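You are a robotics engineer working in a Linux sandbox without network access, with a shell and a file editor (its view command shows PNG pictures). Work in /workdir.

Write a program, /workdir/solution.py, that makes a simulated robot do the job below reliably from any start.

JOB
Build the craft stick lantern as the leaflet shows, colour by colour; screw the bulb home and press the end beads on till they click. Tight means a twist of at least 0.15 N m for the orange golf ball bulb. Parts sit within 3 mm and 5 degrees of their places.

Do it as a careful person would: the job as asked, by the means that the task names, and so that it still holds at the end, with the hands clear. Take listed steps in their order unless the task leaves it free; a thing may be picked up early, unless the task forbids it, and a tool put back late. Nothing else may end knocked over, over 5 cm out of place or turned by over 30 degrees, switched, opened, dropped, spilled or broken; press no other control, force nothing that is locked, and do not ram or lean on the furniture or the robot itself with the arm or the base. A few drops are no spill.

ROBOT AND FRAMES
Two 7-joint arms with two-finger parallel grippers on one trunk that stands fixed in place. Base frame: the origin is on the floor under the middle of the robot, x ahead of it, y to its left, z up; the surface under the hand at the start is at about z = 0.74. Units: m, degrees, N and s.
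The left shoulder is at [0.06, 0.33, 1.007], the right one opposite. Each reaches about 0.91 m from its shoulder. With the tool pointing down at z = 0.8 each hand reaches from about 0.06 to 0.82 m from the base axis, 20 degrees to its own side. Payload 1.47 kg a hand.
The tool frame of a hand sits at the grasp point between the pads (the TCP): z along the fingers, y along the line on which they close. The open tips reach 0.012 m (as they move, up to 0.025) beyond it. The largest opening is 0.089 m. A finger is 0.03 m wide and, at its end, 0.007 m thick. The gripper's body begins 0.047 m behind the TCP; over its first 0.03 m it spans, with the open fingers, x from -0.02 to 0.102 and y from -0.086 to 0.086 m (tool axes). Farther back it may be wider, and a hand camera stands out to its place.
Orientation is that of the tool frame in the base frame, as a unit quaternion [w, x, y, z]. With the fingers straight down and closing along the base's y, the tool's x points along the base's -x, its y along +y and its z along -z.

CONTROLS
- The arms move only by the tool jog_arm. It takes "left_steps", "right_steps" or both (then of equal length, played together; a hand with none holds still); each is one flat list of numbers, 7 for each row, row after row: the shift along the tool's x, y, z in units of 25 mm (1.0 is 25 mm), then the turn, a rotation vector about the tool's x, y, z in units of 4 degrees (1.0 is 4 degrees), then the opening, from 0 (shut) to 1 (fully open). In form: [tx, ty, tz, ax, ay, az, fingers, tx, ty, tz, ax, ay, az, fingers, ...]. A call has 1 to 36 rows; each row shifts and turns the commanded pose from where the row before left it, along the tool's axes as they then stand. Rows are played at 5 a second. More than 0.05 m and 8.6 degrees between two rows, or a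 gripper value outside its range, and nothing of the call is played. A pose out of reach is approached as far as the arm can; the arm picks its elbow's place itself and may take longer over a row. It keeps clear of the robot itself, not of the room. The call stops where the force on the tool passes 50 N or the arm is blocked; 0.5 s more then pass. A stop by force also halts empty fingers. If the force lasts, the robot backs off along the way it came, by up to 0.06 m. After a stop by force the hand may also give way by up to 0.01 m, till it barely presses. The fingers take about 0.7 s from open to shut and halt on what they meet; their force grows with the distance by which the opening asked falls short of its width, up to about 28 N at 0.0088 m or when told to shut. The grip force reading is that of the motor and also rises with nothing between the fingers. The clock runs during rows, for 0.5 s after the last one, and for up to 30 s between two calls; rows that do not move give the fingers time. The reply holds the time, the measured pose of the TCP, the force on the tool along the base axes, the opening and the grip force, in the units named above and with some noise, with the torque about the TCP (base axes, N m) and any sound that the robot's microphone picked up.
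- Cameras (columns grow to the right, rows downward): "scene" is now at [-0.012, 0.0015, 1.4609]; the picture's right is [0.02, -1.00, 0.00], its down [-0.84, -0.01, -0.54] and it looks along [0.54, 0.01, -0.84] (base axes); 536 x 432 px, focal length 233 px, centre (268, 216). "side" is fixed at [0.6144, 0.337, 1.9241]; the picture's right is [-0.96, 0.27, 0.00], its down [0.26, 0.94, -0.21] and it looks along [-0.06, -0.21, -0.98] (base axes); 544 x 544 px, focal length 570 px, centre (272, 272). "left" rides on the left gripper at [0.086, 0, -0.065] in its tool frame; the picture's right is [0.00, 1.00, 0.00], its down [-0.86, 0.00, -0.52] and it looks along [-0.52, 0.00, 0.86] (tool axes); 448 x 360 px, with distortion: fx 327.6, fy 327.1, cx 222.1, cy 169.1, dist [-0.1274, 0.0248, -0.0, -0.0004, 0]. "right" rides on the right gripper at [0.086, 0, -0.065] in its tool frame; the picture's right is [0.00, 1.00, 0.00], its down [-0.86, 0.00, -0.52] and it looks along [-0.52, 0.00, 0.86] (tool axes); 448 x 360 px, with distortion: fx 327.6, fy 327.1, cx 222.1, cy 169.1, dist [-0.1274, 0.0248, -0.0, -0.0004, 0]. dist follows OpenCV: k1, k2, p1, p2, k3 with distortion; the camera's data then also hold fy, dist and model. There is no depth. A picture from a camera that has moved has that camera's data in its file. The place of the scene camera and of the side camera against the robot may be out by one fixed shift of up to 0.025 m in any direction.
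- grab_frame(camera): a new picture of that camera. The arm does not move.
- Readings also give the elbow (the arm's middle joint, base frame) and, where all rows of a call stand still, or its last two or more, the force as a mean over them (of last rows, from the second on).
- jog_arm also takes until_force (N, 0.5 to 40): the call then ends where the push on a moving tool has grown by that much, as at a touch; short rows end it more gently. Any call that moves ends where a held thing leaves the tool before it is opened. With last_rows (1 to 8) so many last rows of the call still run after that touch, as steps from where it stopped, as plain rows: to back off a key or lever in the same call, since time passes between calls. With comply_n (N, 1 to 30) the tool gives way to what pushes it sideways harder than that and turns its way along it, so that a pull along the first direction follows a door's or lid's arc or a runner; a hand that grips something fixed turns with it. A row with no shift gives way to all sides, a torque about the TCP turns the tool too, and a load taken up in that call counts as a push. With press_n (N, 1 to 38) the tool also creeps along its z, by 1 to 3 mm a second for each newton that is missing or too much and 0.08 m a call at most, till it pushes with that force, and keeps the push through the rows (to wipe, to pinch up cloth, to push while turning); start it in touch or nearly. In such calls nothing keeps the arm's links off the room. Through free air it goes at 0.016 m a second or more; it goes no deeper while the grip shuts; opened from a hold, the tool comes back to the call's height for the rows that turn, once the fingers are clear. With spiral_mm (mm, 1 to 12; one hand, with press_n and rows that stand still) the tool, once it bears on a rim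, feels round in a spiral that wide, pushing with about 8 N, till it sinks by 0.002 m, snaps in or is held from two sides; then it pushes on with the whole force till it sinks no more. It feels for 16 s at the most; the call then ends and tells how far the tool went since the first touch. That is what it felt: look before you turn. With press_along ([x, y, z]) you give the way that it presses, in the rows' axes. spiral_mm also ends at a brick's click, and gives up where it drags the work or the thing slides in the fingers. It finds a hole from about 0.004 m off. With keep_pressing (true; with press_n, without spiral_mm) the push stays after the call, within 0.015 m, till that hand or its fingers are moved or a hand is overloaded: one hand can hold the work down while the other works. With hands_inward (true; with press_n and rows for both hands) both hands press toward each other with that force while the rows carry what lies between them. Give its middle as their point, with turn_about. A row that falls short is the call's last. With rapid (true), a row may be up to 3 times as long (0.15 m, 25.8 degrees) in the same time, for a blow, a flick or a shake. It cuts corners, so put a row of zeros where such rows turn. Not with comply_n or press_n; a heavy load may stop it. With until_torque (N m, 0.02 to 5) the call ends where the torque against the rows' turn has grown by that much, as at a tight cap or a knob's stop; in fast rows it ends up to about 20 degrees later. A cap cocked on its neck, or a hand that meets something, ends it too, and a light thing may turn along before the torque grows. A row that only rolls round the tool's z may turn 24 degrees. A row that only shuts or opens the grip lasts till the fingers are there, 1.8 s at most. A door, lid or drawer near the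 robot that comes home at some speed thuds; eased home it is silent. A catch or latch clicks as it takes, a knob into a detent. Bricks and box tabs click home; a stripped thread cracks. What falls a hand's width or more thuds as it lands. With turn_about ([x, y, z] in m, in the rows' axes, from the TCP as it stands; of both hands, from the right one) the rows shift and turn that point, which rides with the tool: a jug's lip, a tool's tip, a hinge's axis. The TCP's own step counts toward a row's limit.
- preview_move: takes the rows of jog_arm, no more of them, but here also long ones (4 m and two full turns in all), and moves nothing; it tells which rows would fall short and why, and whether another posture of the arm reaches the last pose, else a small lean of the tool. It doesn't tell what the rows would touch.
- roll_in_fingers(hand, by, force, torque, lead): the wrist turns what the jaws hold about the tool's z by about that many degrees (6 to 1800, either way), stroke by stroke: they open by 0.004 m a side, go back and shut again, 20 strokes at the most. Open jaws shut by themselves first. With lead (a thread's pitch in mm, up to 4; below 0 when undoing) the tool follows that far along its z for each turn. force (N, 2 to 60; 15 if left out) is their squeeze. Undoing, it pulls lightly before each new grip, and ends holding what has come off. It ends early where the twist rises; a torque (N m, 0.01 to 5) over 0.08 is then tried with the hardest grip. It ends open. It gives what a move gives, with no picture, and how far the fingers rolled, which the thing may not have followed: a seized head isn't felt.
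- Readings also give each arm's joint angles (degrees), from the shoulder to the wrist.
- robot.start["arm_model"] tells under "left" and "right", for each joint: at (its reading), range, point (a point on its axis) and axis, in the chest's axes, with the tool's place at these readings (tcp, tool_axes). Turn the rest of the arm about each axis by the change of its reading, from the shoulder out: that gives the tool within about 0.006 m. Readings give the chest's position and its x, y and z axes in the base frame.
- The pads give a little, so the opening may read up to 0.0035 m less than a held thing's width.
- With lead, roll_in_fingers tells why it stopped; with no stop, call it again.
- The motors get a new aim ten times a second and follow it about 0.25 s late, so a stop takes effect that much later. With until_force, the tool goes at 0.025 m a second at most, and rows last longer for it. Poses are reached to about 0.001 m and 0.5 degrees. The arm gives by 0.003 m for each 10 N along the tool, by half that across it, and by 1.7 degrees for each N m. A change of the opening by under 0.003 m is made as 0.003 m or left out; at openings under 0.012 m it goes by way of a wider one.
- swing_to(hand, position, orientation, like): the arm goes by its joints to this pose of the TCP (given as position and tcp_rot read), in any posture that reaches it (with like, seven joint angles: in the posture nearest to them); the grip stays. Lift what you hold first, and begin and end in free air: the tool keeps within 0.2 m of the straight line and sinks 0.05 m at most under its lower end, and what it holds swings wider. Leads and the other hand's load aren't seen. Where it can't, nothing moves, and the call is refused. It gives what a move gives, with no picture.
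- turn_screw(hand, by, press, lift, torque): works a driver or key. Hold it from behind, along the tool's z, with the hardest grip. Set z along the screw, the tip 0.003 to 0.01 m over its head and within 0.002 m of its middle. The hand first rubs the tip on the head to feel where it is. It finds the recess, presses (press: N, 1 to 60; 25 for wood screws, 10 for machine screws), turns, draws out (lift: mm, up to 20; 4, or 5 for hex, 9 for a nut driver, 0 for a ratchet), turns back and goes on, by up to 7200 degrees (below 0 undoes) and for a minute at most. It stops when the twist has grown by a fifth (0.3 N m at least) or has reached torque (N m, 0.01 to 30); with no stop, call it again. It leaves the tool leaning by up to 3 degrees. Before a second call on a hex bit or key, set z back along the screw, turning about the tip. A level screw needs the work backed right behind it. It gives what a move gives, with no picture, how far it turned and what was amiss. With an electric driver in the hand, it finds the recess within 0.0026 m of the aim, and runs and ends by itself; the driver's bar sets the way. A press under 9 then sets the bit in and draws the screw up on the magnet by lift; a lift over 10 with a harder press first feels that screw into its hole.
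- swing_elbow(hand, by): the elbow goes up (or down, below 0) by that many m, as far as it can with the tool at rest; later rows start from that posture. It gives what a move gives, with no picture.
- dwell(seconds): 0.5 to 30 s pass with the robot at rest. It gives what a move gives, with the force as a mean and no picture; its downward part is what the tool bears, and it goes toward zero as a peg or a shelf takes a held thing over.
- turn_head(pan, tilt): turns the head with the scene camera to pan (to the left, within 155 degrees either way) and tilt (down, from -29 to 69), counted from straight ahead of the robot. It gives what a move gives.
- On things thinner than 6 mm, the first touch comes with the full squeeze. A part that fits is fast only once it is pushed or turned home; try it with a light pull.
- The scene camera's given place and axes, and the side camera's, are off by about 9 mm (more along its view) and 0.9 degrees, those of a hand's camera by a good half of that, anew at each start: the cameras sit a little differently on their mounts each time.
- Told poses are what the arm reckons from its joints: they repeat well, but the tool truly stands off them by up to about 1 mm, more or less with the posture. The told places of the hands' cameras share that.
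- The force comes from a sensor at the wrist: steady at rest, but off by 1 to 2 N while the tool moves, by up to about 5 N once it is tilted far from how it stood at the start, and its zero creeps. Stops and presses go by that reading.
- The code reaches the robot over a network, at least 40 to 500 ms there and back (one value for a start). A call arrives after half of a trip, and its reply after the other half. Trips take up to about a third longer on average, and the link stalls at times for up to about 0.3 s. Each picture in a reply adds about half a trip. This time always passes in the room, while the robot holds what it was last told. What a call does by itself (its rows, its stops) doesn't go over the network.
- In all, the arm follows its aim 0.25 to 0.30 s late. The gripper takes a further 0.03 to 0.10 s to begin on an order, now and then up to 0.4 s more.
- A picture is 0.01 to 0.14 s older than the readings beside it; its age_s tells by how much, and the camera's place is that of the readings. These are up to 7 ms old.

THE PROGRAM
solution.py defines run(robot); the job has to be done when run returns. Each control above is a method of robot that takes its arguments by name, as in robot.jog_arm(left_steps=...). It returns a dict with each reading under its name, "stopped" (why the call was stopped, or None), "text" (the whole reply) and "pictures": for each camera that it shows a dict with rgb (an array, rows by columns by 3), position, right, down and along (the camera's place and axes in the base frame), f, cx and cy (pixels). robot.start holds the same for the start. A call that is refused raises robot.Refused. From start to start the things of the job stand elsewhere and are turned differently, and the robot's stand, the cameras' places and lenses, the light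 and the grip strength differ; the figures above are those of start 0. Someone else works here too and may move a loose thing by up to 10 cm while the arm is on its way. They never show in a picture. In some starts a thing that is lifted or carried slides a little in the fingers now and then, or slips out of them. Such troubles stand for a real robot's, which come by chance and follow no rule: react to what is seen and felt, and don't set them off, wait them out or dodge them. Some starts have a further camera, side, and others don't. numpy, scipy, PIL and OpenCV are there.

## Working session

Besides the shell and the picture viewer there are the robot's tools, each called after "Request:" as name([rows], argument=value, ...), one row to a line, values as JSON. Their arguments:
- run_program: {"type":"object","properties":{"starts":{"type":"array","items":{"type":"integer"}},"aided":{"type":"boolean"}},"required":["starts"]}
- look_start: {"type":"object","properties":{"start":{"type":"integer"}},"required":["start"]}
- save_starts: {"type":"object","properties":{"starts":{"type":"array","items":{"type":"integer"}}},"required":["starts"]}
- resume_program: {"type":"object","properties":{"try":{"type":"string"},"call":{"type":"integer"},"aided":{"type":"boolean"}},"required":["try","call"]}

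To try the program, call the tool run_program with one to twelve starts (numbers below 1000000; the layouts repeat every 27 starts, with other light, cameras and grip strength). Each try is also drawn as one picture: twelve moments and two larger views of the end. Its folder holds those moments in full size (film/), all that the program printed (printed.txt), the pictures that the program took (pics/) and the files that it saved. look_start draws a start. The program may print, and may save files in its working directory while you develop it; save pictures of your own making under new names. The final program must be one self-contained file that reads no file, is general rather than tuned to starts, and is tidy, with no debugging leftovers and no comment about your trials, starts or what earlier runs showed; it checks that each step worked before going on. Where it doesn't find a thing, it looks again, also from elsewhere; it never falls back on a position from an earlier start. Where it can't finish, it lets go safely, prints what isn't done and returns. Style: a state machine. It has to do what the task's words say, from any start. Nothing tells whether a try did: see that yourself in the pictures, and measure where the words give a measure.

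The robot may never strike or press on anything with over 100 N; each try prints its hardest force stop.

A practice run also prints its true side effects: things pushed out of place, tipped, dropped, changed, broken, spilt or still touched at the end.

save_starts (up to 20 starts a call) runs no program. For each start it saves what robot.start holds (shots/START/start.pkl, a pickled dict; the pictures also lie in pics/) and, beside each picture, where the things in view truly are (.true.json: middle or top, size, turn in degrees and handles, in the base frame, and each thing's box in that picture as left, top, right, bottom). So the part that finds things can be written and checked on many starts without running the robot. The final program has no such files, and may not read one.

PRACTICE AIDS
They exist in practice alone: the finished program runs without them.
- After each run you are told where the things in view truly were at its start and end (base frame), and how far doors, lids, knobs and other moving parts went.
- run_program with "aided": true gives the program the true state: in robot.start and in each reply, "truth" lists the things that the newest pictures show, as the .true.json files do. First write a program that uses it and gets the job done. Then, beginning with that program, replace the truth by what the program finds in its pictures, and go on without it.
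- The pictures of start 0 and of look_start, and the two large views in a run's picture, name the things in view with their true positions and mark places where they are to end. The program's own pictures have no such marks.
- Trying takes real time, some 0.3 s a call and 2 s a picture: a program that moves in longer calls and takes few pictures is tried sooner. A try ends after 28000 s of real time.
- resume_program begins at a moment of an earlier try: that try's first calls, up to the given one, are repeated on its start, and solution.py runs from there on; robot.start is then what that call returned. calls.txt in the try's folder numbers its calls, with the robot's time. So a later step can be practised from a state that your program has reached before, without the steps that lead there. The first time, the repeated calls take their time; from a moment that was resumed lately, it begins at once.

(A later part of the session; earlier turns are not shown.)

```bash
cd /workdir; cat src/j_job.py
```

```text
# ---------------------------------------------------------------- the job

LAYERS = ("green", "yellow", "red", "green", "yellow", "red")
BULB_SET_IN, BULB_HOME = 0.0625, 0.056    # the height of its tip over the base's foot
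THREAD_LEAD = 3.6
TIGHT = 0.15
HARDEST_PUSH = 43
SIDEWAYS_GIVE = 0.0003    # m for each newton
CRAMPED = 60           # a route that costs more is not worth a try
TRIES = 14             # for each part


def leaflet_steps():
    """(kind, places in the base's axes), in the leaflet's order."""
    steps = [(BULB, [shift(z=BULB_SET_IN)])]
    for k, colour in enumerate(LAYERS):
        across = turn("z", 0 if k % 2 else 90)
        steps.append((SLATS[colour], [across @ shift(0, y, PLATE_TOP + k * LAYER) for y in (-PITCH, PITCH)]))
    top = PLATE_TOP + len(LAYERS) * LAYER
    return steps + [(FRAME, [shift(z=top)]), (BEAD, [shift(x, y, top + 0.017) for x, y in CORNERS])]


def view_pose(target, distance, yaw, pitch):
    """The pose of a hand whose camera looks at the target from that distance."""
    T = hand_down((0, 0, 0), yaw, pitch)
    return pose(np.array(target) - apply(T @ MOUNT, (0, 0, distance))) @ T


class Job:
    """A state machine: each state is a method that does its work and returns the next state."""

    def __init__(self, robot):
        self.world = World()
        self.crew = Crew(robot, self.world)
        self.steps = leaflet_steps()
        self.shots = []           # the pictures that the present state relies on
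        self.routes = self.part = self.arm = self.choice = None
        self.place = None         # where a part is being mounted, in the base's axes
        self.tries = 0
        self.failed = []          # grasps that came to nothing

    def run(self):
        state = self.survey
        while state:
            self.crew.whim = 2 * min(self.tries, 5)
            try:
                state = state()
            except Trouble as trouble:
                print(f"{state.__name__}: {trouble}")
                self.tries += 1
                state = None if state == self.stop else self.recover
            if self.tries > TRIES and state:
                state = self.stop

    @property
    def kind(self):
        return self.steps[0][0]

    # ------------------------------------------------------------ getting to know the table

    def survey(self):
        """Finds the base, the leaflet and the parts, and how each hand's camera sits."""
        world, crew = self.world, self.crew
        for arm in sorted(crew.arms, key=lambda arm: arm.side * arm.aim[1, 3]):
            crew.park(arm)
        overview = self.sight_base()
        x, y = world.base[:2, 3]
        shots = self.survey_side(crew.right)
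        overview.remount(crew.right.mount_error)
        for back, apart_by in ((0.5, 0.03), (0.56, 0.04), (0.46, 0.02)):
            pair = [crew.look_from(crew.right, view_pose((0.9, y - 0.28 + side * apart_by, world.table + 0.11), back, 0, 70))
                    for side in (1, -1)]
            world.leaflet = find_leaflet(pair, world.table)
            if world.leaflet:
                break
        centre = np.array([x, y, world.table + 0.1])
        close = [crew.look_at(centre, 0.27)]
        close.append(crew.look_at(centre, 0.27, close))
        rough = world.find_base(close[0])
        fit = rough and Fit(close, base_model(), rough.pose, (0.004, 0.004, 0.01, 0.1, 0.1, 2))
        if not fit or fit.share("post") < 0.5:
            raise Trouble("the base does not show from close by")
        world.base, world.table = fit.pose, fit.pose[2, 3]
        shots += [overview, crew.look_from(crew.right, view_pose((0.79, y + 0.03, world.table), 0.42, 25, 42))]
        for shot in shots + close + self.survey_side(crew.left):
            world.observe(shot)
        world.surveyed = True
        self.orient_lantern()
        return self.choose

    def sight_base(self):
        for x, y in ((0.53, 0), (0.53, -0.2), (0.53, 0.2), (0.7, 0), (0.4, 0)):
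            shot = self.crew.look_from(self.crew.right, view_pose((x, y, self.world.table), 0.47, 25, 28))
            guesses = plate_spots(shot, self.world.table)
            fits = [Fit([shot], base_model(), T, (0.01, 0.01, 0.01, 1, 1, 4), (10, 7, 5, 3, 2)) for T in guesses]
            for fit in fits:
                if fit.support > 0.5 and fit.seen > 150:
                    self.world.base = fit.pose
                    return shot
        raise Trouble("the base is nowhere to be seen")

    def survey_side(self, arm):
        """Pictures of the slats on one side from several directions; they also calibrate that hand's camera."""
        table = self.world.table
        target = self.world.base[:3, 3] + (0.08, 0.3 * arm.side, 0.01)
        views = [(-0.02, 0.46, 0, 31), (0.06, 0.34, 0, 45), (0, 0.3, 90, 0), (0, 0.3, -90, 0),
                 (0, 0.32, 45, 15), (0, 0.32, -45, 15), (-0.05, 0.3, 0, 5)]
        shots, sightings = [], []
        for ahead, distance, yaw, pitch in views:
            tool = view_pose(target + (ahead, 0, 0), distance, yaw, pitch)
            if not np.isfinite(arm.kin.solve([tool])[1][0]):
                continue
            shots.append(self.crew.look_from(arm, tool))
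            fits = [fit for kind in SLATS.values() for fit in kind.find(shots[-1], table)]
            sightings += [(shots[-1], fit.pose) for fit in fits if fit.share("hole") > 0.6]
            error = calibrate(sightings) if len(shots) >= 4 else None
            if error is not None:
                arm.mount_error = error
                for shot in shots:
                    shot.remount(error)
                return shots
        raise Trouble(f"too few slats show to calibrate the {arm.name} camera")

    def orient_lantern(self):
        """The base looks the same from four sides: take the one from which the frame goes on best."""
        def cost(base):
            routes = Routes(self.world, self.crew.arms, *self.steps[-2], base)
            frames = [part for part in self.world.parts if part.kind is FRAME]
            return routes.pick(frames[0]).cost if frames else 0

        self.world.base = min((self.world.base, self.world.base @ turn("z", 90)), key=cost)

    # ------------------------------------------------------------ fetching a part

    def plan(self):
        self.routes = self.routes or Routes(self.world, self.crew.arms, *self.steps[0])
        self.routes.terrain = Terrain(self.world)
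        return self.routes

    def choose(self):
        """Takes on the handiest part for the present step."""
        if not self.steps:
            return self.stop
        parts = [part for part in self.world.parts if part.kind is self.kind]
        if not parts:
            return self.search
        routes = self.plan()
        self.part = min(parts, key=lambda part: routes.pick(part, self.failed).cost) if parts[1:] else parts[0]
        return self.inspect

    def search(self):
        """Looks over the table, from where the part was last known outward, and then again from elsewhere."""
        world = self.world
        spots = [np.array([x, world.base[1, 3] + y, world.table])
                 for x in (0.36, 0.58, 0.8) for y in (-0.5, -0.25, 0, 0.25, 0.45)]
        last = np.append(self.part.middle[:2], world.table) if self.part else world.base[:3, 3]
        spots = [last] + sorted(spots, key=lambda spot: norm(spot - last))
        seen = [[] for _ in spots]
        for n, (distance, (spot, earlier)) in enumerate(product((0.36, 0.3, 0.3), zip(spots, seen))):
            try:
                earlier.append(self.crew.look_at(spot, distance, earlier))
            except OutOfReach:
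                continue
            world.observe(earlier[-1])
            loose = sum(part.kind is self.kind for part in world.parts)
            if loose and (n > 2 or world.accounts_for(self.kind)):
                return self.choose
        print(f"No {self.kind.name} is to be found.")
        return self.stop

    def inspect(self):
        """Close looks from several sides tell just how the part lies."""
        world, part, self.shots = self.world, self.part, []
        while len(self.shots) < (3 if part.kind.round or part.pose[2, 2] < 0.9 else 2):
            shot = self.crew.look_at(part.middle, 0.19 + 0.4 * part.kind.size, self.shots)
            world.observe(shot)
            if part not in world.parts:
                self.tries += 0.5
                return self.choose
            self.shots.append(shot.without(world.lantern_in_place()))
        fit = part.identify(self.shots, world.table)
        if not part.kind.believes(fit):
            world.parts.remove(part)
            raise Trouble(f"the pictures of the {part.kind.name} do not agree")
        part.pose = fit.pose
        return self.pick

    def confirm(self, arm):
        """Makes sure that the part lies where it did; the new picture then adds to its pose."""
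        part, kind = self.part, self.part.kind
        shot = self.crew.look(arm)
        fit = kind.fit([shot], part.pose)
        moved = apply(fit.pose, kind.anchor) - part.middle
        if fit.share(kind.colour) < 0.45 or norm(np.cross(moved, unit(part.middle - shot.eye))) > 0.004:
            raise Trouble(f"the {kind.name} is not where it was")
        self.shots.append(shot)
        part.pose = kind.fit(self.shots, part.pose).pose

    def pick(self):
        """Takes the part so that it can go on its way to its place."""
        part, routes = self.part, self.plan()
        if part.kind is not self.kind:
            return self.clear_away
        choice = routes.pick(part, self.failed)
        if choice.cost + 15 * len(self.failed) > CRAMPED:
            return self.clear_away
        self.take(choice)
        self.crew.look_in_hand(self.arm)
        return self.route

    def clear_away(self):
        """The part lies in a tight spot: it, or a part next to it, is taken anyhow and laid aside."""
        near = [part for part in self.world.parts if part.distance(self.part) < 0.025]
        choices = [Routes(self.world, self.crew.arms, part.kind, []).pick(part, self.failed) for part in near]
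        choice, part = min(zip(choices, near), key=lambda pair: pair[0].cost + 5 * (pair[1] is not self.part))
        self.tries += 1
        if not np.isfinite(choice.cost):
            self.tries += 2
            raise Trouble(f"there is no way to take the {self.part.kind.name}")
        if part is not self.part:
            self.part = part
            return self.inspect
        self.take(choice)
        self.failed = []
        return self.lay_aside

    def take(self, choice):
        crew, part, kind = self.crew, self.part, self.part.kind
        arm, planned, meant = choice.arm, part.middle, choice.tool @ inv(choice.grasp.tool)
        spare = choice.grasp.spare - (apply(meant, kind.anchor) - planned)[2]
        self.arm, arm.grasp = arm, choice.grasp
        crew.travel(arm, lifted(choice.tool, HOVER))
        arm.grip(choice.opening)
        self.confirm(arm)
        tool = pose(part.middle - planned) @ choice.tool
        self.failed.append(choice.tool)
        arm.go(lifted(tool, HOVER - 0.012))
        if not arm.move(tool, step=0.005, until_force=4):
            if apart(arm.aim, tool)[0] > spare + 0.0005:
                raise Trouble(f"the fingers meet something beside the {kind.name}")
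            arm.go(lifted(arm.aim, 0.0015))
        self.confirm(arm)
        crew.close_on(arm, Part(kind, min(kind.twins(part.pose, 3), key=lambda T: apart(T, meant)[1])))
        self.failed.pop()
        self.world.parts.remove(part)
        crew.rise(arm)

    def route(self):
        """Decides what the hand does with the part that it holds."""
        arm, routes = self.arm, self.plan()
        grasp = arm.grasp._replace(tool=inv(arm.held.pose))
        self.choice = routes.onward(arm, grasp, routes.mount(arm, grasp))
        return getattr(self, self.choice.state) if np.isfinite(self.choice.cost) else self.lay_aside

    def set_down(self):
        """Puts the part down in a way from which it can be taken better."""
        crew, arm, choice = self.crew, self.arm, self.choice
        crew.travel(arm, lifted(choice.tool, HOVER - 0.01))
        arm.move(choice.tool, step=0.004, until_force=3)
        self.part = Part(arm.held.kind, choice.goal)
        self.world.parts.append(self.part)
        crew.let_go(arm, choice.opening)
        crew.rise(arm)
        self.tries += 1
        return self.inspect

    def lay_aside(self):
        """Puts down what a hand holds, however it hangs there."""
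        crew, arm, world = self.crew, self.arm, self.world
        terrain, kind = Terrain(world), arm.held.kind
        spots = terrain.benches(min(kind.size / 2 + 0.03, 0.09), world.base[:3, 3], [arm.kin.shoulder] * 2)
        spots = spots or [np.append(self.part.middle[:2], world.table)]
        fingers, hull = hand_points(round(arm.grasp.width, 3))[0], apply(arm.held.pose, kind.hull)
        tools, cost = [], []
        for spot, yaw, pitch in product(spots, range(0, 360, 30), range(-10, 41, 10)):
            T = hand_down((0, 0, 0), yaw, pitch)
            middle, lowest = apply(T, arm.held.middle), apply(T, fingers)[:, 2].min()
            tools.append(pose(spot - (*middle[:2], lowest - 0.002)) @ T)
            cost.append(100 * (middle[2] - apply(T, hull)[:, 2].min()))
        tools, cost, rise = np.array(tools), np.array(cost), 0.03 + kind.size / 2
        cost += crowding(terrain, tools, arm.grasp.width + 0.02)[0]
        cost = strain(terrain, arm, cost, tools, lifted(tools, rise))
        tool = cheapest([cost], [arm], tools)[1]
        crew.travel(arm, lifted(tool, rise))
        arm.move(tool, step=0.005, until_force=3)
        self.part = arm.held.moved(arm.tool)
        crew.let_go(arm, arm.grasp.width + 0.02)
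        crew.rise(arm)
        self.tries += 1
        return self.search

    def hand_over(self):
        """The other hand takes the slat from its top."""
        crew, giver, choice = self.crew, self.arm, self.choice
        taker, kind = choice.arm, giver.held.kind
        in_part = inv(choice.goal) @ choice.tool
        crew.travel(giver, choice.goal @ inv(giver.held.pose))
        crew.look_in_hand(giver)
        slat, shots = giver.tool @ giver.held.pose, []
        taker.grip(choice.opening)
        crew.travel(taker, slat @ in_part @ shift(z=-DRAW_BACK), alone=False)
        for back in (0.06, 0.03):
            taker.go(slat @ in_part @ shift(z=-back), step=0.015)
            shots.append(crew.look(taker))
            fit = Fit(shots, kind.model, slat, kind.slack, (14, 9, 5, 3, 2))
            if fit.share(kind.colour) < 0.45:
                raise Trouble(f"the {taker.name} hand does not see the {kind.name}")
            slat = fit.pose
        taker.go(slat @ in_part, step=0.004, until_force=4)
        taker.grasp = choice.grasp
        crew.close_on(taker, Part(kind, slat))
        self.arm = taker
        crew.let_go(giver, giver.grasp.width + 0.014)
        giver.go(giver.aim @ shift(z=-DRAW_BACK), step=0.015)
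        crew.park(giver)
        crew.look_in_hand(taker)
        return self.route

    # ------------------------------------------------------------ building

    def mount(self):
        """Brings the held part over its place, measures both, and feels it down."""
        crew, world, arm, goal = self.crew, self.world, self.arm, self.choice.goal
        kind = arm.held.kind
        entry = kind.mouth - goal[2, 3]

        def tool(height):
            return lifted(world.base @ goal @ inv(arm.held.pose), height)

        lowest = max(0, (self.choice.tool - tool(0))[2, 3])
        middle = pose(world.base[:3, :3] @ (goal[:3, 3] * (-1, -1, 0))) @ tool(entry + 0.025)
        middle = lifted(middle, max(0, Terrain(world).sunk(apply(middle, crew.cloud(arm)), 0.025) + 0.02))
        shots = []
        for stop in [middle] * bool(np.isfinite(arm.kin.solve([middle])[1][0])) + [None]:
            crew.travel(arm, tool(entry + 0.014) if stop is None else stop)
            shots.append(crew.look_in_hand(arm))
            fit = world.fit_base(shots, world.base)
            if fit is None:
                return self.find_lantern
            world.base = fit.pose
        self.place = goal
        arm.go(tool(entry + 0.005), step=0.005, rest=1)
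        self.feel_down(arm, entry - lowest)
        crew.let_go(arm, self.choice.opening)
        crew.rise(arm, max(HOVER, entry - lowest + 0.03))
        return self.check

    def feel_down(self, arm, deepest):
        """Lowers the held part to a depth beyond the mouth of its place; if it catches there, feels round for it."""
        kind = arm.held.kind
        started = min(kind.engage, 0.012)

        def lower(depth, step):
            distance = depth - self.depth()
            return distance < 0.001 or arm.move(lifted(arm.aim, -distance), step=step, until_force=kind.push)

        arm.clicked = False
        lower(started + 0.002, 0.002)
        self.crew.look_in_hand(arm)
        if self.depth() < started - 0.002:
            arm.move(rest=3, press_n=5, spiral_mm=3, press_along=(arm.aim[:3, :3].T @ -UP).tolist())
            self.crew.look_in_hand(arm)
        if self.depth() > started - 0.002:
            lower(deepest, 0.005)
        if self.depth() < kind.engage - 0.003:
            raise Trouble(f"the {kind.name} did not go on")

    def depth(self, T=None):
        """How far the held part (or one at T in the base's axes) is beyond the mouth of its place, at the least."""
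        T = inv(self.world.base) @ self.arm.tool @ self.arm.held.pose if T is None else T
        return self.kind.mouth - apply(T, self.kind.joints)[:, 2].max()

    def find_lantern(self):
        """The lantern is not where it was: looks for it from high up."""
        world, shots = self.world, []
        self.tries += 1
        for _ in range(4):
            shots.append(self.crew.look_at(world.base[:3, 3] + 0.08 * UP, 0.4, shots))
            fit = world.find_base(shots[-1])
            if fit:
                world.base, self.routes = fit.pose, None
                world.observe(shots[-1])
                return self.route if self.arm.held else self.check
        raise Trouble("the lantern is nowhere to be seen")

    def check(self):
        """Looks whether the part sits in its place."""
        world, kind, shots = self.world, self.kind, [self.crew.look(self.arm)]
        for _ in range(3):
            fit = world.fit_base([shot.without(Part(kind, world.base @ self.place).pieces()) for shot in shots], world.base)
            if fit:
                world.base = fit.pose
                seat = world.fit_mounted(shots, kind, self.place)
                if seat is not None and (len(shots) > 1 or seat[2, 3] - self.place[2, 3] < 0.002):
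                    break
            shots.append(self.crew.look_at(apply(world.base, self.place[:3, 3]), 0.26, shots))
        else:
            if fit is None:
                return self.find_lantern
            self.part, self.place = Part(kind, world.base @ self.place), None
            raise Trouble(f"the {kind.name} is not in its place")
        self.part = Part(kind, world.base @ seat)
        if kind is BULB:
            return self.screw
        if kind is BEAD:
            return self.press_bead
        return self.done if seat[2, 3] - self.place[2, 3] < 0.0025 and seat[2, 2] > 0.999 else self.push_down

    def push_down(self):
        """A slat or the frame hangs on its posts: shut fingers push on its middle."""
        top = self.kind.hull[:, 2].max()
        terrain = Terrain(self.world)
        arm, tool = press_pose(terrain, self.crew.arms, apply(self.world.base @ self.place, (0, 0, top + 0.001)), 0)
        self.arm = arm
        arm.grip(0)
        self.crew.travel(arm, lifted(tool, self.depth(self.place) + 0.02))
        arm.move(tool, step=0.004, until_force=10)
        self.crew.rise(arm, self.depth(self.place) + 0.03)
        arm.grip(0.07)
        self.tries += 2
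        return self.check

    def screw(self):
        """Turns the bulb in until it is tight, and tries the twist once more."""
        crew, world = self.crew, self.world
        height = (self.part.middle - world.base[:3, 3])[2]
        arm, tool = screwing_pose(Terrain(world), crew.arms, apply(world.base, (0, 0, height)))
        self.arm = arm
        arm.grip(0.062)
        crew.travel(arm, lifted(tool, HOVER))
        fit = world.fit_base([crew.look(arm).without(self.part.pieces())], world.base)
        if fit is None:
            return self.find_lantern
        tool, world.base = pose(fit.pose[:3, 3] - world.base[:3, 3]) @ tool, fit.pose
        arm.go(lifted(tool, HOVER - 0.01))
        arm.go(tool, step=0.005, until_force=4)
        for _ in range(3):
            reply = arm.call("roll_in_fingers", hand=arm.name, by=1080, lead=THREAD_LEAD, torque=TIGHT + 0.05)
            arm.aim, arm.opening = arm.tool, arm.gap
            if "rose" in reply["text"]:
                break
        twist = self.try_twist(arm)
        arm.grip(0.062)
        crew.rise(arm)
        if twist < TIGHT + 0.02:
            raise Trouble(f"the bulb takes a twist of only {twist:.2f} N m")
        self.place = shift(z=BULB_HOME)
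        return self.done

    def try_twist(self, arm):
        """The twist that the bulb takes when it is turned on by a few degrees."""
        arm.grip(0)
        arm.move(rest=2)
        before, twist = arm.read("wrist_torque")[2], 0
        for _ in range(6):
            arm.move(arm.aim @ turn("z", 1.5), rest=1)
            twist = abs(arm.read("wrist_torque")[2] - before)
            if twist > TIGHT + 0.04:
                break
        return twist

    def press_bead(self):
        """Presses on the bead with shut fingers, harder and harder until it clicks, and keeps the push straight."""
        crew, world = self.crew, self.world
        if self.arm.clicked:
            return self.done
        centre = apply(world.base @ self.place, (0, 0, 0.0095))
        arm, tool = press_pose(Terrain(world), crew.arms, centre, 0.0095)
        self.arm = arm
        arm.grip(0)
        crew.travel(arm, lifted(tool, 0.025))
        arm.clicked = False
        arm.move(rest=2)
        idle = arm.read("contact_force")
        arm.move(lifted(tool, -0.004), step=0.003, until_force=3)
        for _ in range(24):
            force = arm.read("contact_force") - idle
            if arm.clicked or force[2] > HARDEST_PUSH:
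                break
            arm.nudge((*(SIDEWAYS_GIVE * force[:2]), -0.002))
        arm.go(lifted(tool, 0.03), step=0.012)
        if not arm.clicked:
            self.tries += 3
            raise Trouble("the bead did not click")
        return self.done

    def done(self):
        kind, places = self.steps[0]
        self.world.built.append(Part(kind, self.place))
        places.pop(int(np.argmin([norm(T[:3, 3] - self.place[:3, 3]) for T in places])))
        if not places:
            self.steps.pop(0)
        self.routes = self.place = self.part = None
        self.tries, self.failed = 0, []
        for arm in self.crew.arms:
            arm.barred.clear()
        return self.choose

    # ------------------------------------------------------------ when things go wrong, and the end

    def recover(self):
        """Draws the hands back, finds out what they still hold, and goes on from there."""
        crew, arm = self.crew, self.arm
        if not self.world.surveyed:
            self.tries += 3
            return self.survey
        out = [hand for hand in crew.arms if not hand.parked]
        if len(out) == 2:
            idle = crew.other(arm)
            idle.move(idle.aim @ shift(z=-0.05), step=0.015)
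            crew.park(idle)
        if arm is None or arm.parked:
            return self.check if self.place is not None else self.choose
        if arm.held and crew.has_lost(arm):
            self.part = arm.held.moved(arm.tool)
            crew.let_go(arm, arm.grasp.width + 0.008)
        if arm.held:
            arm.barred.append(arm.aim)
        depth = Terrain(self.world).sunk(apply(arm.aim, crew.cloud(arm)), 0.012)
        if depth > -0.03:
            arm.move(lifted(arm.aim, min(depth + 0.04, 0.09)), step=0.01)
        if arm.held:
            self.place = None
            try:
                crew.look_in_hand(arm)
            except Trouble:
                return self.lay_aside
            return self.route
        if self.place is not None:
            return self.check
        arm.grip(0.07)
        self.world.observe(crew.look(arm))
        return self.choose if self.world.accounts_for(self.kind) else self.search

    def stop(self):
        """Empties the hands, takes them out of the way and tells what is left undone."""
        for kind, places in self.steps:
            print(f"Not done: {len(places)} x {kind.name}.")
        if self.arm and self.arm.held:
            self.lay_aside()
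        for arm in self.crew.arms:
            self.crew.park(arm)
        if not self.steps:
            print("The lantern is built.")


def run(robot):
    Job(robot).run()
```

```bash
cd /workdir; cat src/h_plan.py src/i_crew.py
```

```text
# ---------------------------------------------------------------- planning: costs of poses, routes of parts, paths

HOVER = 0.05           # a hand comes down on a part from this far above its grasp
DRAW_BACK = 0.09       # hands that meet come from this far behind, and go back as far
MARGINS = (0.006, 0.003)       # the room on each side of a part between open fingers
REGRASP = 6            # the cost of changing the grasp once

# state: the name of the job's state that carries it out; goal: the pose that the part is to get
Choice = namedtuple("Choice", "cost state arm tool opening grasp goal", defaults=[None] * 6)
NO_WAY = Choice(np.inf)


def best_of(*choices):
    return min(choices, key=lambda choice: choice.cost)


def spread(poses, points):
    """The points as they stand at each of the poses."""
    poses = np.asarray(poses, np.float32)
    return points.astype(np.float32) @ poses[:, :3, :3].transpose(0, 2, 1) + poses[:, None, :3, 3]


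def lifted(poses, by):
    poses = np.array(poses)
    poses[..., 2, 3] += by
    return poses


def crowding(terrain, tools, opening, may_lift=0.0):
    """The cost of being near things for a hand at these poses, and the lift (up to may_lift) that helps."""
    cost, lift = np.full(len(tools), np.inf), np.zeros(len(tools))
    rows = np.flatnonzero(tools[:, 2, 2] < -0.35)
    hand = hand_points(round(opening, 3))
    backs = np.abs(hand[0][:, 1]) > opening / 2 + 0.005
    for chunk in np.array_split(rows, len(rows) // 500 + 1) if len(rows) else ():
        fingers, body = (spread(tools[chunk], points) for points in hand)
        tight = np.maximum(terrain.sunk(fingers, 0.002) + 0.001, terrain.sunk(body, 0.006) + 0.003)
        wide = np.maximum(terrain.sunk(fingers[:, backs], 0.008), terrain.sunk(body, 0.012) + 0.004)
        doubt = [terrain.under(terrain.doubt, points) for points in (fingers, body)]
        wanted = [tight + 0.001, wide * (may_lift > 0.02), doubt[0].max(1) * (may_lift < 0.02)]
        lift[chunk] = np.clip(np.max(wanted, 0), 0, may_lift)
        tight, wide = tight - lift[chunk], wide - lift[chunk]
        cost[chunk] = np.where(tight > 0.005, np.inf, 30 * ramp(tight, 0, 0.005)) + 1.5 * ramp(wide, 0, 0.006)
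        cost[chunk] += np.minimum(sum(2 * (ramp(d - lift[chunk, None], 0, 0.035) ** 3).sum(1) for d in doubt), 40)
    return cost, lift


def strain(terrain, arm, cost, *stations):
    """The cost with that of the arm's postures added; each station holds a pose for every entry of the cost."""
    cost = np.array(cost, float)
    for tools in stations:
        rows = np.flatnonzero(np.isfinite(cost))
        if len(rows):
            q, awkward = arm.kin.solve(tools[rows])
            forearm = arm.kin.forearm(q)
            clear = (terrain.sunk(forearm, 0.055) < -0.055) & clear_of_other(arm, forearm, tools[rows])
            cost[rows] += np.where(clear, awkward / len(stations), np.inf)
    for T in arm.barred:
        alike = np.sum(tools[:, :3, :3] * T[:3, :3], (1, 2)) > 2.9
        cost[alike & (norm(tools[:, :3, 3] - T[:3, 3]) < 0.12)] += 5
    return cost


def parking(side):
    return hand_down((0.43, 0.35 * side, TABLE + 0.56), 0, 55)


def clear_of_other(arm, forearm, tools):
    """Whether the forearm and the hand keep away from the other arm's shoulder, and from its hand where that parks."""
    shoulder = arm.kin.shoulder * (1, -1, 1)
    other = [apply(parking(-arm.side), np.linspace(0, -0.25, 4)[:, None] * UP),
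             np.linspace(shoulder - 0.25 * UP, shoulder + 0.1 * UP, 5)]
    own = np.hstack([forearm, spread(tools, np.array([(0, 0, -0.16), (0.04, 0, -0.08)]))])
    return norm(own[:, :, None] - np.vstack(other)).min((1, 2)) > 0.215


class Routes:
    """The cheapest ways for a part of a kind from where it lies to one of the places (in the base's axes).

    If no grasp serves for both ends, the part is put down and taken anew, or given to the other hand.
    With no places, it is only to be taken away.
    """

    def __init__(self, world, arms, kind, places, base=None):
        self.world, self.arms, self.kind, self.places = world, arms, kind, places
        self.base = world.base if base is None else base
        self.terrain = Terrain(world)
        self.rests = self.from_rest = None
        self.mounting = lru_cache(None)(lambda arm, k: self.mount(arm, kind.grasps[k]))
        self.to_go = lru_cache(None)(lambda arm, k: self.onward(arm, kind.grasps[k], self.mounting(arm, k)).cost)

    def onward(self, arm, grasp, direct):
        """The best next move for a hand with this grasp, given its best way to mount the part at once."""
        if direct.cost < REGRASP + 3:
            return direct
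        return best_of(direct, self.set_down(arm, grasp), self.hand_over(arm, grasp))

    def mount(self, arm, grasp):
        """The best way to bring the held part home: tool is the lowest pose that the hand can go down to."""
        best, opening = NO_WAY, grasp.width + 0.008
        for place in self.places if grasp.exact else ():
            twins = np.array(self.kind.twins(place))
            entry = self.kind.mouth - place[2, 3]
            home = self.base @ twins @ grasp.tool
            cost, lift = crowding(self.terrain, home, opening, entry - self.kind.engage)
            tools = lifted(home, lift)
            cost = strain(self.terrain, arm, cost + 20 * lift, tools, lifted(home, entry + 0.025))
            k = cost.argmin()
            best = best_of(best, Choice(cost[k], "mount", arm, tools[k], opening, grasp, twins[k]))
        return best

    def access(self, poses, grasp, margin, arms, may_lift, tilts=(0,)):
        """For parts at the poses: each arm's cost of the grasp, with the hand's pose."""
        about = [pose(self.kind.anchor) @ turn("y", tilt) @ pose(-self.kind.anchor) for tilt in tilts]
        ways = [[twin @ tilt for twin in self.kind.twins(T) for tilt in about] for T in poses]
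        tools = np.concatenate(ways) @ grasp.tool
        cost, lift = crowding(self.terrain, tools, grasp.width + 2 * margin, may_lift)
        cost += np.resize(np.abs(tilts), len(cost)) / 8 + 300 * np.minimum(lift, 0.006) + 300 * (MARGINS[0] - margin)
        tools = lifted(tools, lift)
        ends = np.cumsum([len(way) for way in ways])
        found = {}
        for arm in arms:
            total = strain(self.terrain, arm, cost, tools, lifted(tools, HOVER))
            rows = [start + total[start:end].argmin() for start, end in zip([0, *ends], ends)]
            found[arm] = total[rows], tools[rows]
        return found

    def release(self, grasp, arms):
        return self.access(self.rests, grasp, 0.004, arms, self.kind.release_drop, self.kind.release_tilts)

    def weigh_rests(self):
        """Finds free places to put the part down, and the cost from each; a round part may need up to three."""
        kind, arms = self.kind, self.arms
        radius = min(kind.size / 2 + 0.02, 0.095)
        spots = self.terrain.benches(radius, self.base[:3, 3], [arm.kin.shoulder for arm in arms])
        self.rests = [pose(spot) @ rest for spot in spots for rest in kind.rests()]
        if not self.rests:
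            return
        grasps = [grasp for grasp in kind.grasps if grasp.exact or kind.round]
        to_go = {arm: [self.mounting(arm, k).cost for k in range(len(grasps))] for arm in arms}
        taking = [self.access(self.rests, grasp, MARGINS[0], arms, grasp.spare) for grasp in grasps]
        putting = [self.release(grasp, arms) for grasp in grasps]
        for _ in range(3):
            self.from_rest = np.min([take[arm][0] + grasp.cost + cost for arm in arms
                                     for grasp, take, cost in zip(grasps, taking, to_go[arm])], 0)
            for arm in arms:
                by_rest = [np.min(put[arm][0] + self.from_rest) + REGRASP for put in putting]
                to_go[arm] = np.minimum(to_go[arm], by_rest)

    def set_down(self, arm, grasp):
        """The best way to put the held part down for another grasp."""
        if self.rests is None:
            self.weigh_rests()
        if not self.rests:
            return NO_WAY
        cost, tools = self.release(grasp, [arm])[arm]
        cost += self.from_rest + REGRASP
        k = cost.argmin()
        return Choice(cost[k], "set_down", arm, tools[k], grasp.width + 0.01, grasp, self.rests[k])

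    def hand_over(self, giver, held):
        """The best way for the other hand to take a slat that is held from below or from the side."""
        if not isinstance(self.kind, Slat) or held.tool[2, 2] < -0.6:
            return NO_WAY
        taker = self.arms[1 - self.arms.index(giver)]

        def reach(arm, tools, cost):
            cost = np.where((tools[:, 1, 2] * arm.side < -0.4) & (tools[:, 2, 2] < 0.2), cost, np.inf)
            return strain(self.terrain, arm, cost, tools, tools @ shift(z=-DRAW_BACK))

        def swept(tool, opening):
            points = np.vstack(hand_points(round(opening, 3)))
            return np.vstack([apply(tool @ shift(z=-back), points) for back in (0, 0.03, 0.06)])

        air = np.array([hand_down((x, 0, self.world.table + 0.3), yaw, pitch) @ turn("z", roll) @ inv(held.tool)
                        for x in (0.38, 0.46) for yaw in np.array([30, 50, 70, 90]) * -giver.side
                        for pitch in (45, 65, 85) for roll in range(0, 360, 30)])
        given = reach(giver, air @ held.tool, np.full(len(air), REGRASP))
        giving, best = cKDTree(swept(held.tool, held.width + 0.014)), NO_WAY
        for (k, grasp), twin in product(enumerate(self.kind.grasps), self.kind.twins(np.eye(4))):
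            tool, opening = twin @ grasp.tool, grasp.width + 0.016
            if grasp.exact and np.isinf(giving.query(swept(tool, opening), distance_upper_bound=0.009)[0].min()):
                cost = given + grasp.cost + self.mounting(taker, k).cost
                cost = reach(taker, air @ tool, np.where(cost < best.cost, cost, np.inf))
                n = cost.argmin()
                best = best_of(best, Choice(cost[n], "hand_over", taker, air[n] @ tool, opening, grasp, air[n]))
        return best

    def pick(self, part, failed=()):
        """The best way to take a loose part; failed holds the hand's poses of earlier tries."""
        best = NO_WAY
        T = part.pose if self.places else self.kind.as_taken_anyhow(part.pose)
        for (k, grasp), margin in product(enumerate(self.kind.grasps), MARGINS):
            least = REGRASP if self.places and not grasp.exact else 0
            if grasp.cost + least < best.cost:
                for arm, ((cost,), (tool,)) in self.access([T], grasp, margin, self.arms, grasp.spare).items():
                    cost += grasp.cost + arm.parked * 0.5
                    cost += sum(4 * np.less(apart(other, tool), (0.01, 18)).all() for other in failed)
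                    if cost + least < best.cost:
                        cost += self.to_go(arm, k) if self.places else 0
                        best = best_of(best, Choice(cost, None, arm, tool, grasp.width + 2 * margin, grasp))
        return best


def press_pose(terrain, arms, centre, radius):
    """The best (arm, pose) for shut fingers to bear on a ball from above."""
    tools = np.array([hand_down(centre, yaw, pitch) @ shift(z=-radius - tip_reach(0))
                      for pitch in range(0, 41, 8) for yaw in range(0, 360, 15)])
    cost = crowding(terrain, lifted(tools, 0.008), 0.0)[0] + 30 * (1 + tools[:, 2, 2])
    return cheapest([strain(terrain, arm, cost + arm.parked, tools, lifted(tools, 0.03)) for arm in arms], arms, tools)


def screwing_pose(terrain, arms, centre):
    """The best (arm, pose) to turn the bulb from, with the wrist free to roll either way."""
    tools = np.array([hand_down(centre, yaw) @ shift(z=0.018 - tip_reach(0.045)) for yaw in range(0, 360, 15)])
    costs = [np.abs(arm.kin.solve(tools)[0][:, 6]) / 60 + arm.parked / 2 for arm in arms]
    return cheapest([strain(terrain, *pair, tools, lifted(tools, HOVER)) for pair in zip(arms, costs)], arms, tools)


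def cheapest(costs, arms, tools):
    if not np.isfinite(np.min(costs)):
        raise OutOfReach("no hand can get there")
    arm, k = np.unravel_index(np.argmin(costs), np.shape(costs))
    return arms[arm], tools[k]


def viewpoint(terrain, arms, target, distance, earlier, whim):
    """The best (arm, pose) for a clear look at the target, from elsewhere than the earlier pictures."""
    directions = [UP] + [apply(turn("z", azimuth) @ turn("y", tilt), UP)
                         for tilt in (20, 40) for azimuth in range(0, 360, 30)]
    tools, cost = [], []
    for direction in directions:
        eye = target + distance * direction
        blocked = terrain.sunk(np.linspace(target + 0.05 * direction, eye, 40), 0.012) > 0
        angles = [np.degrees(np.arccos(min(1, np.dot(direction, unit(shot.eye - target))))) for shot in earlier]
        price = 30 * blocked + sum(max(0, 50 - angle) ** 2 / 150 for angle in angles)
        price += (0 if earlier else 8 * (1 - direction[2])) + whim * CHANCE.random()
        for roll in range(0, 360, 30):
            tools.append(frame_from(eye, -direction, np.array([0, 1.0, 0])) @ turn("z", roll) @ inv(MOUNT))
            cost.append(price + 2 * (1 + tools[-1][2, 2]))
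    tools = np.array(tools)
    clear = terrain.sunk(spread(tools, np.vstack(hand_points(0.07))), 0.03) < -0.035
    cost = np.where(clear & (tools[:, 2, 2] < -0.3), cost, np.inf)
    return cheapest([strain(terrain, arm, cost, tools) + np.abs(arm.kin.solve(tools)[0] - arm.joints).max(1) / 60
                     + 2 * arm.parked for arm in arms], arms, tools)


def path(terrain, arm, goal, cloud):
    """A way for a hand with this cloud of points: up to a first pose, a swing to a second, down to the goal."""
    def ladder(T):
        back = unit((arm.kin.shoulder - T[:3, 3]) * (1, 1, 0))
        rungs = [(rise + pull / 2, pose(UP * rise + back * pull) @ T)
                 for rise in (0, 0.03, 0.06, 0.1, 0.14, 0.19, 0.25) for pull in (0, 0.6 * rise, 0.6 * rise + 0.06)]
        q, awkward = arm.kin.solve([rung for _, rung in rungs])
        depth = max(0, terrain.sunk(apply(T, cloud), 0.004)) + 0.001
        for (price, rung), posture, extra in zip(rungs, q, awkward):
            line = [pose(p, T[:3, :3]) for p in np.linspace(T[:3, 3], rung[:3, 3], 8)]
            if np.isfinite(extra) and terrain.sunk(spread(line, cloud), 0.004).max() < depth:
                yield price + extra / 100, rung, posture

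    now = arm.kin.solve([arm.aim])[0][0]
    starts = [(price, T, arm.joints + q - now) for price, T, q in ladder(arm.aim)] or [(0, arm.aim, arm.joints)]
    for start, end in sorted(product(starts, ladder(goal)), key=lambda pair: pair[0][0] + pair[1][0]):
        postures = np.linspace(start[2], end[2], 6 + int(np.abs(end[2] - start[2]).max() / 3))
        tools = arm.kin.forward(np.radians(postures))[0]
        forearm = arm.kin.forearm(postures)
        clear = clear_of_other(arm, forearm, tools)
        if (terrain.sunk(spread(tools, cloud), 0.025).max() < -0.015 and terrain.sunk(forearm, 0.055).max() < -0.065
                and clear[clear.argmax():].all()):
            return start[1], end[1], end[2]
    raise OutOfReach(f"there is no clear way for the {arm.name} arm")


# ---------------------------------------------------------------- moving about and looking

class Crew:
    """Both arms at work in the world: one is out while the other waits high up on its own side."""

    def __init__(self, robot, world):
        self.robot, self.world = robot, world
        self.left, self.right = self.arms = [Arm(robot, name) for name in ("left", "right")]
        self.whim = 0             # how much chance has a say in the choice of a view, so that a new try differs

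    def other(self, arm):
        return self.left if arm is self.right else self.right

    @staticmethod
    def cloud(arm):
        """Points on the hand and on what it holds."""
        gap = arm.grasp.width if arm.held else arm.opening
        return np.vstack([*hand_points(round(gap, 3))] + ([apply(arm.held.pose, arm.held.kind.hull)] if arm.held else []))

    def travel(self, arm, goal, alone=True):
        """Takes the hand to the goal, clear of everything known."""
        if alone:
            self.park(self.other(arm))
        terrain, cloud = Terrain(self.world), self.cloud(arm)
        distance, degrees = apart(arm.aim, goal)
        line = [pose(p, T[:3, :3]) for p in np.linspace(arm.aim[:3, 3], goal[:3, 3], 12) for T in (arm.aim, goal)]
        arm.parked = False
        if distance > 0.12 or degrees > 8 or terrain.sunk(spread(line, cloud), 0.004).max() > -0.002:
            first, second, posture = path(terrain, arm, goal, cloud)
            arm.go(first)
            arm.swing(second, posture)
        arm.go(goal, step=0.02)

    def park(self, arm):
        if not arm.parked:
            self.travel(arm, parking(arm.side), alone=False)
            arm.parked = True

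    def rise(self, arm, height=HOVER):
        """Straight up, as far as the arm reaches."""
        goals = [lifted(arm.aim, part * height) for part in (1, 0.7, 0.4)]
        reachable = [T for T, cost in zip(goals, arm.kin.solve(goals)[1]) if np.isfinite(cost)]
        arm.go((reachable or goals)[0], step=0.012)

    def look(self, arm):
        arm.settle()
        picture = self.robot.grab_frame(camera=arm.name)["pictures"][arm.name]
        return Shot(picture, arm.tool[:3, 3], arm.gap, arm.mount_error)

    def look_from(self, arm, tool):
        self.travel(arm, tool)
        return self.look(arm)

    def look_at(self, target, distance, earlier=()):
        """A picture of the target by whichever empty hand has the better view."""
        arms = [arm for arm in self.arms if not arm.held]
        arm, tool = viewpoint(Terrain(self.world), arms, target, distance, earlier, self.whim)
        arm.grip(max(arm.opening, 0.07))
        return self.look_from(arm, tool)

    @staticmethod
    def close_on(arm, part):
        """Shuts the fingers on the part; they open again if they don't stop at its width."""
        opening = arm.opening
        arm.grip(0)
        if not -0.0045 < arm.gap - arm.grasp.width < 0.003:
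            arm.grip(opening)
            raise Trouble(f"the fingers did not close on the {part.kind.name} as they should")
        arm.held = part.moved(inv(arm.tool))

    @staticmethod
    def has_lost(arm):
        return arm.gap < arm.grasp.width / 2 - 0.002

    def look_in_hand(self, arm):
        """Measures how the held part sits in the fingers; gives the picture of all else."""
        shot, kind = self.look(arm), arm.held.kind
        if self.has_lost(arm):
            raise Trouble(f"the {kind.name} is not in the fingers")
        pads = shift(z=tip_reach(arm.grasp.width) - 0.008)

        def after(slide):
            return Fit([shot], kind.model, shot.tool @ pads @ slide @ inv(pads) @ arm.held.pose, kind.slack_in_hand)

        fit = after(np.eye(4))
        if fit.support < 0.8:
            slides = [shift(x, 0, z) @ turn("y", angle) for x in (0, -0.007, 0.007) for z in (0, 0.005)
                      for angle in (0, -7, 7, -15, 15, -25, 25, -40, 40, -60, 60)]
            slides += [turn("x", angle) for angle in (-30, -20, -10, 10, 20, 30) if not kind.round]
            better = max(map(after, slides), key=lambda other: other.score)
            fit = better if better.score > 1.15 * fit.score else fit
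        if fit.share(kind.colour) < 0.36:
            raise Trouble(f"the {kind.name} does not show in the fingers")
        arm.held.pose = inv(shot.tool) @ fit.pose
        return shot.without(arm.held.moved(shot.tool).pieces())

    def let_go(self, arm, opening):
        arm.grip(opening)
        arm.held = None
```

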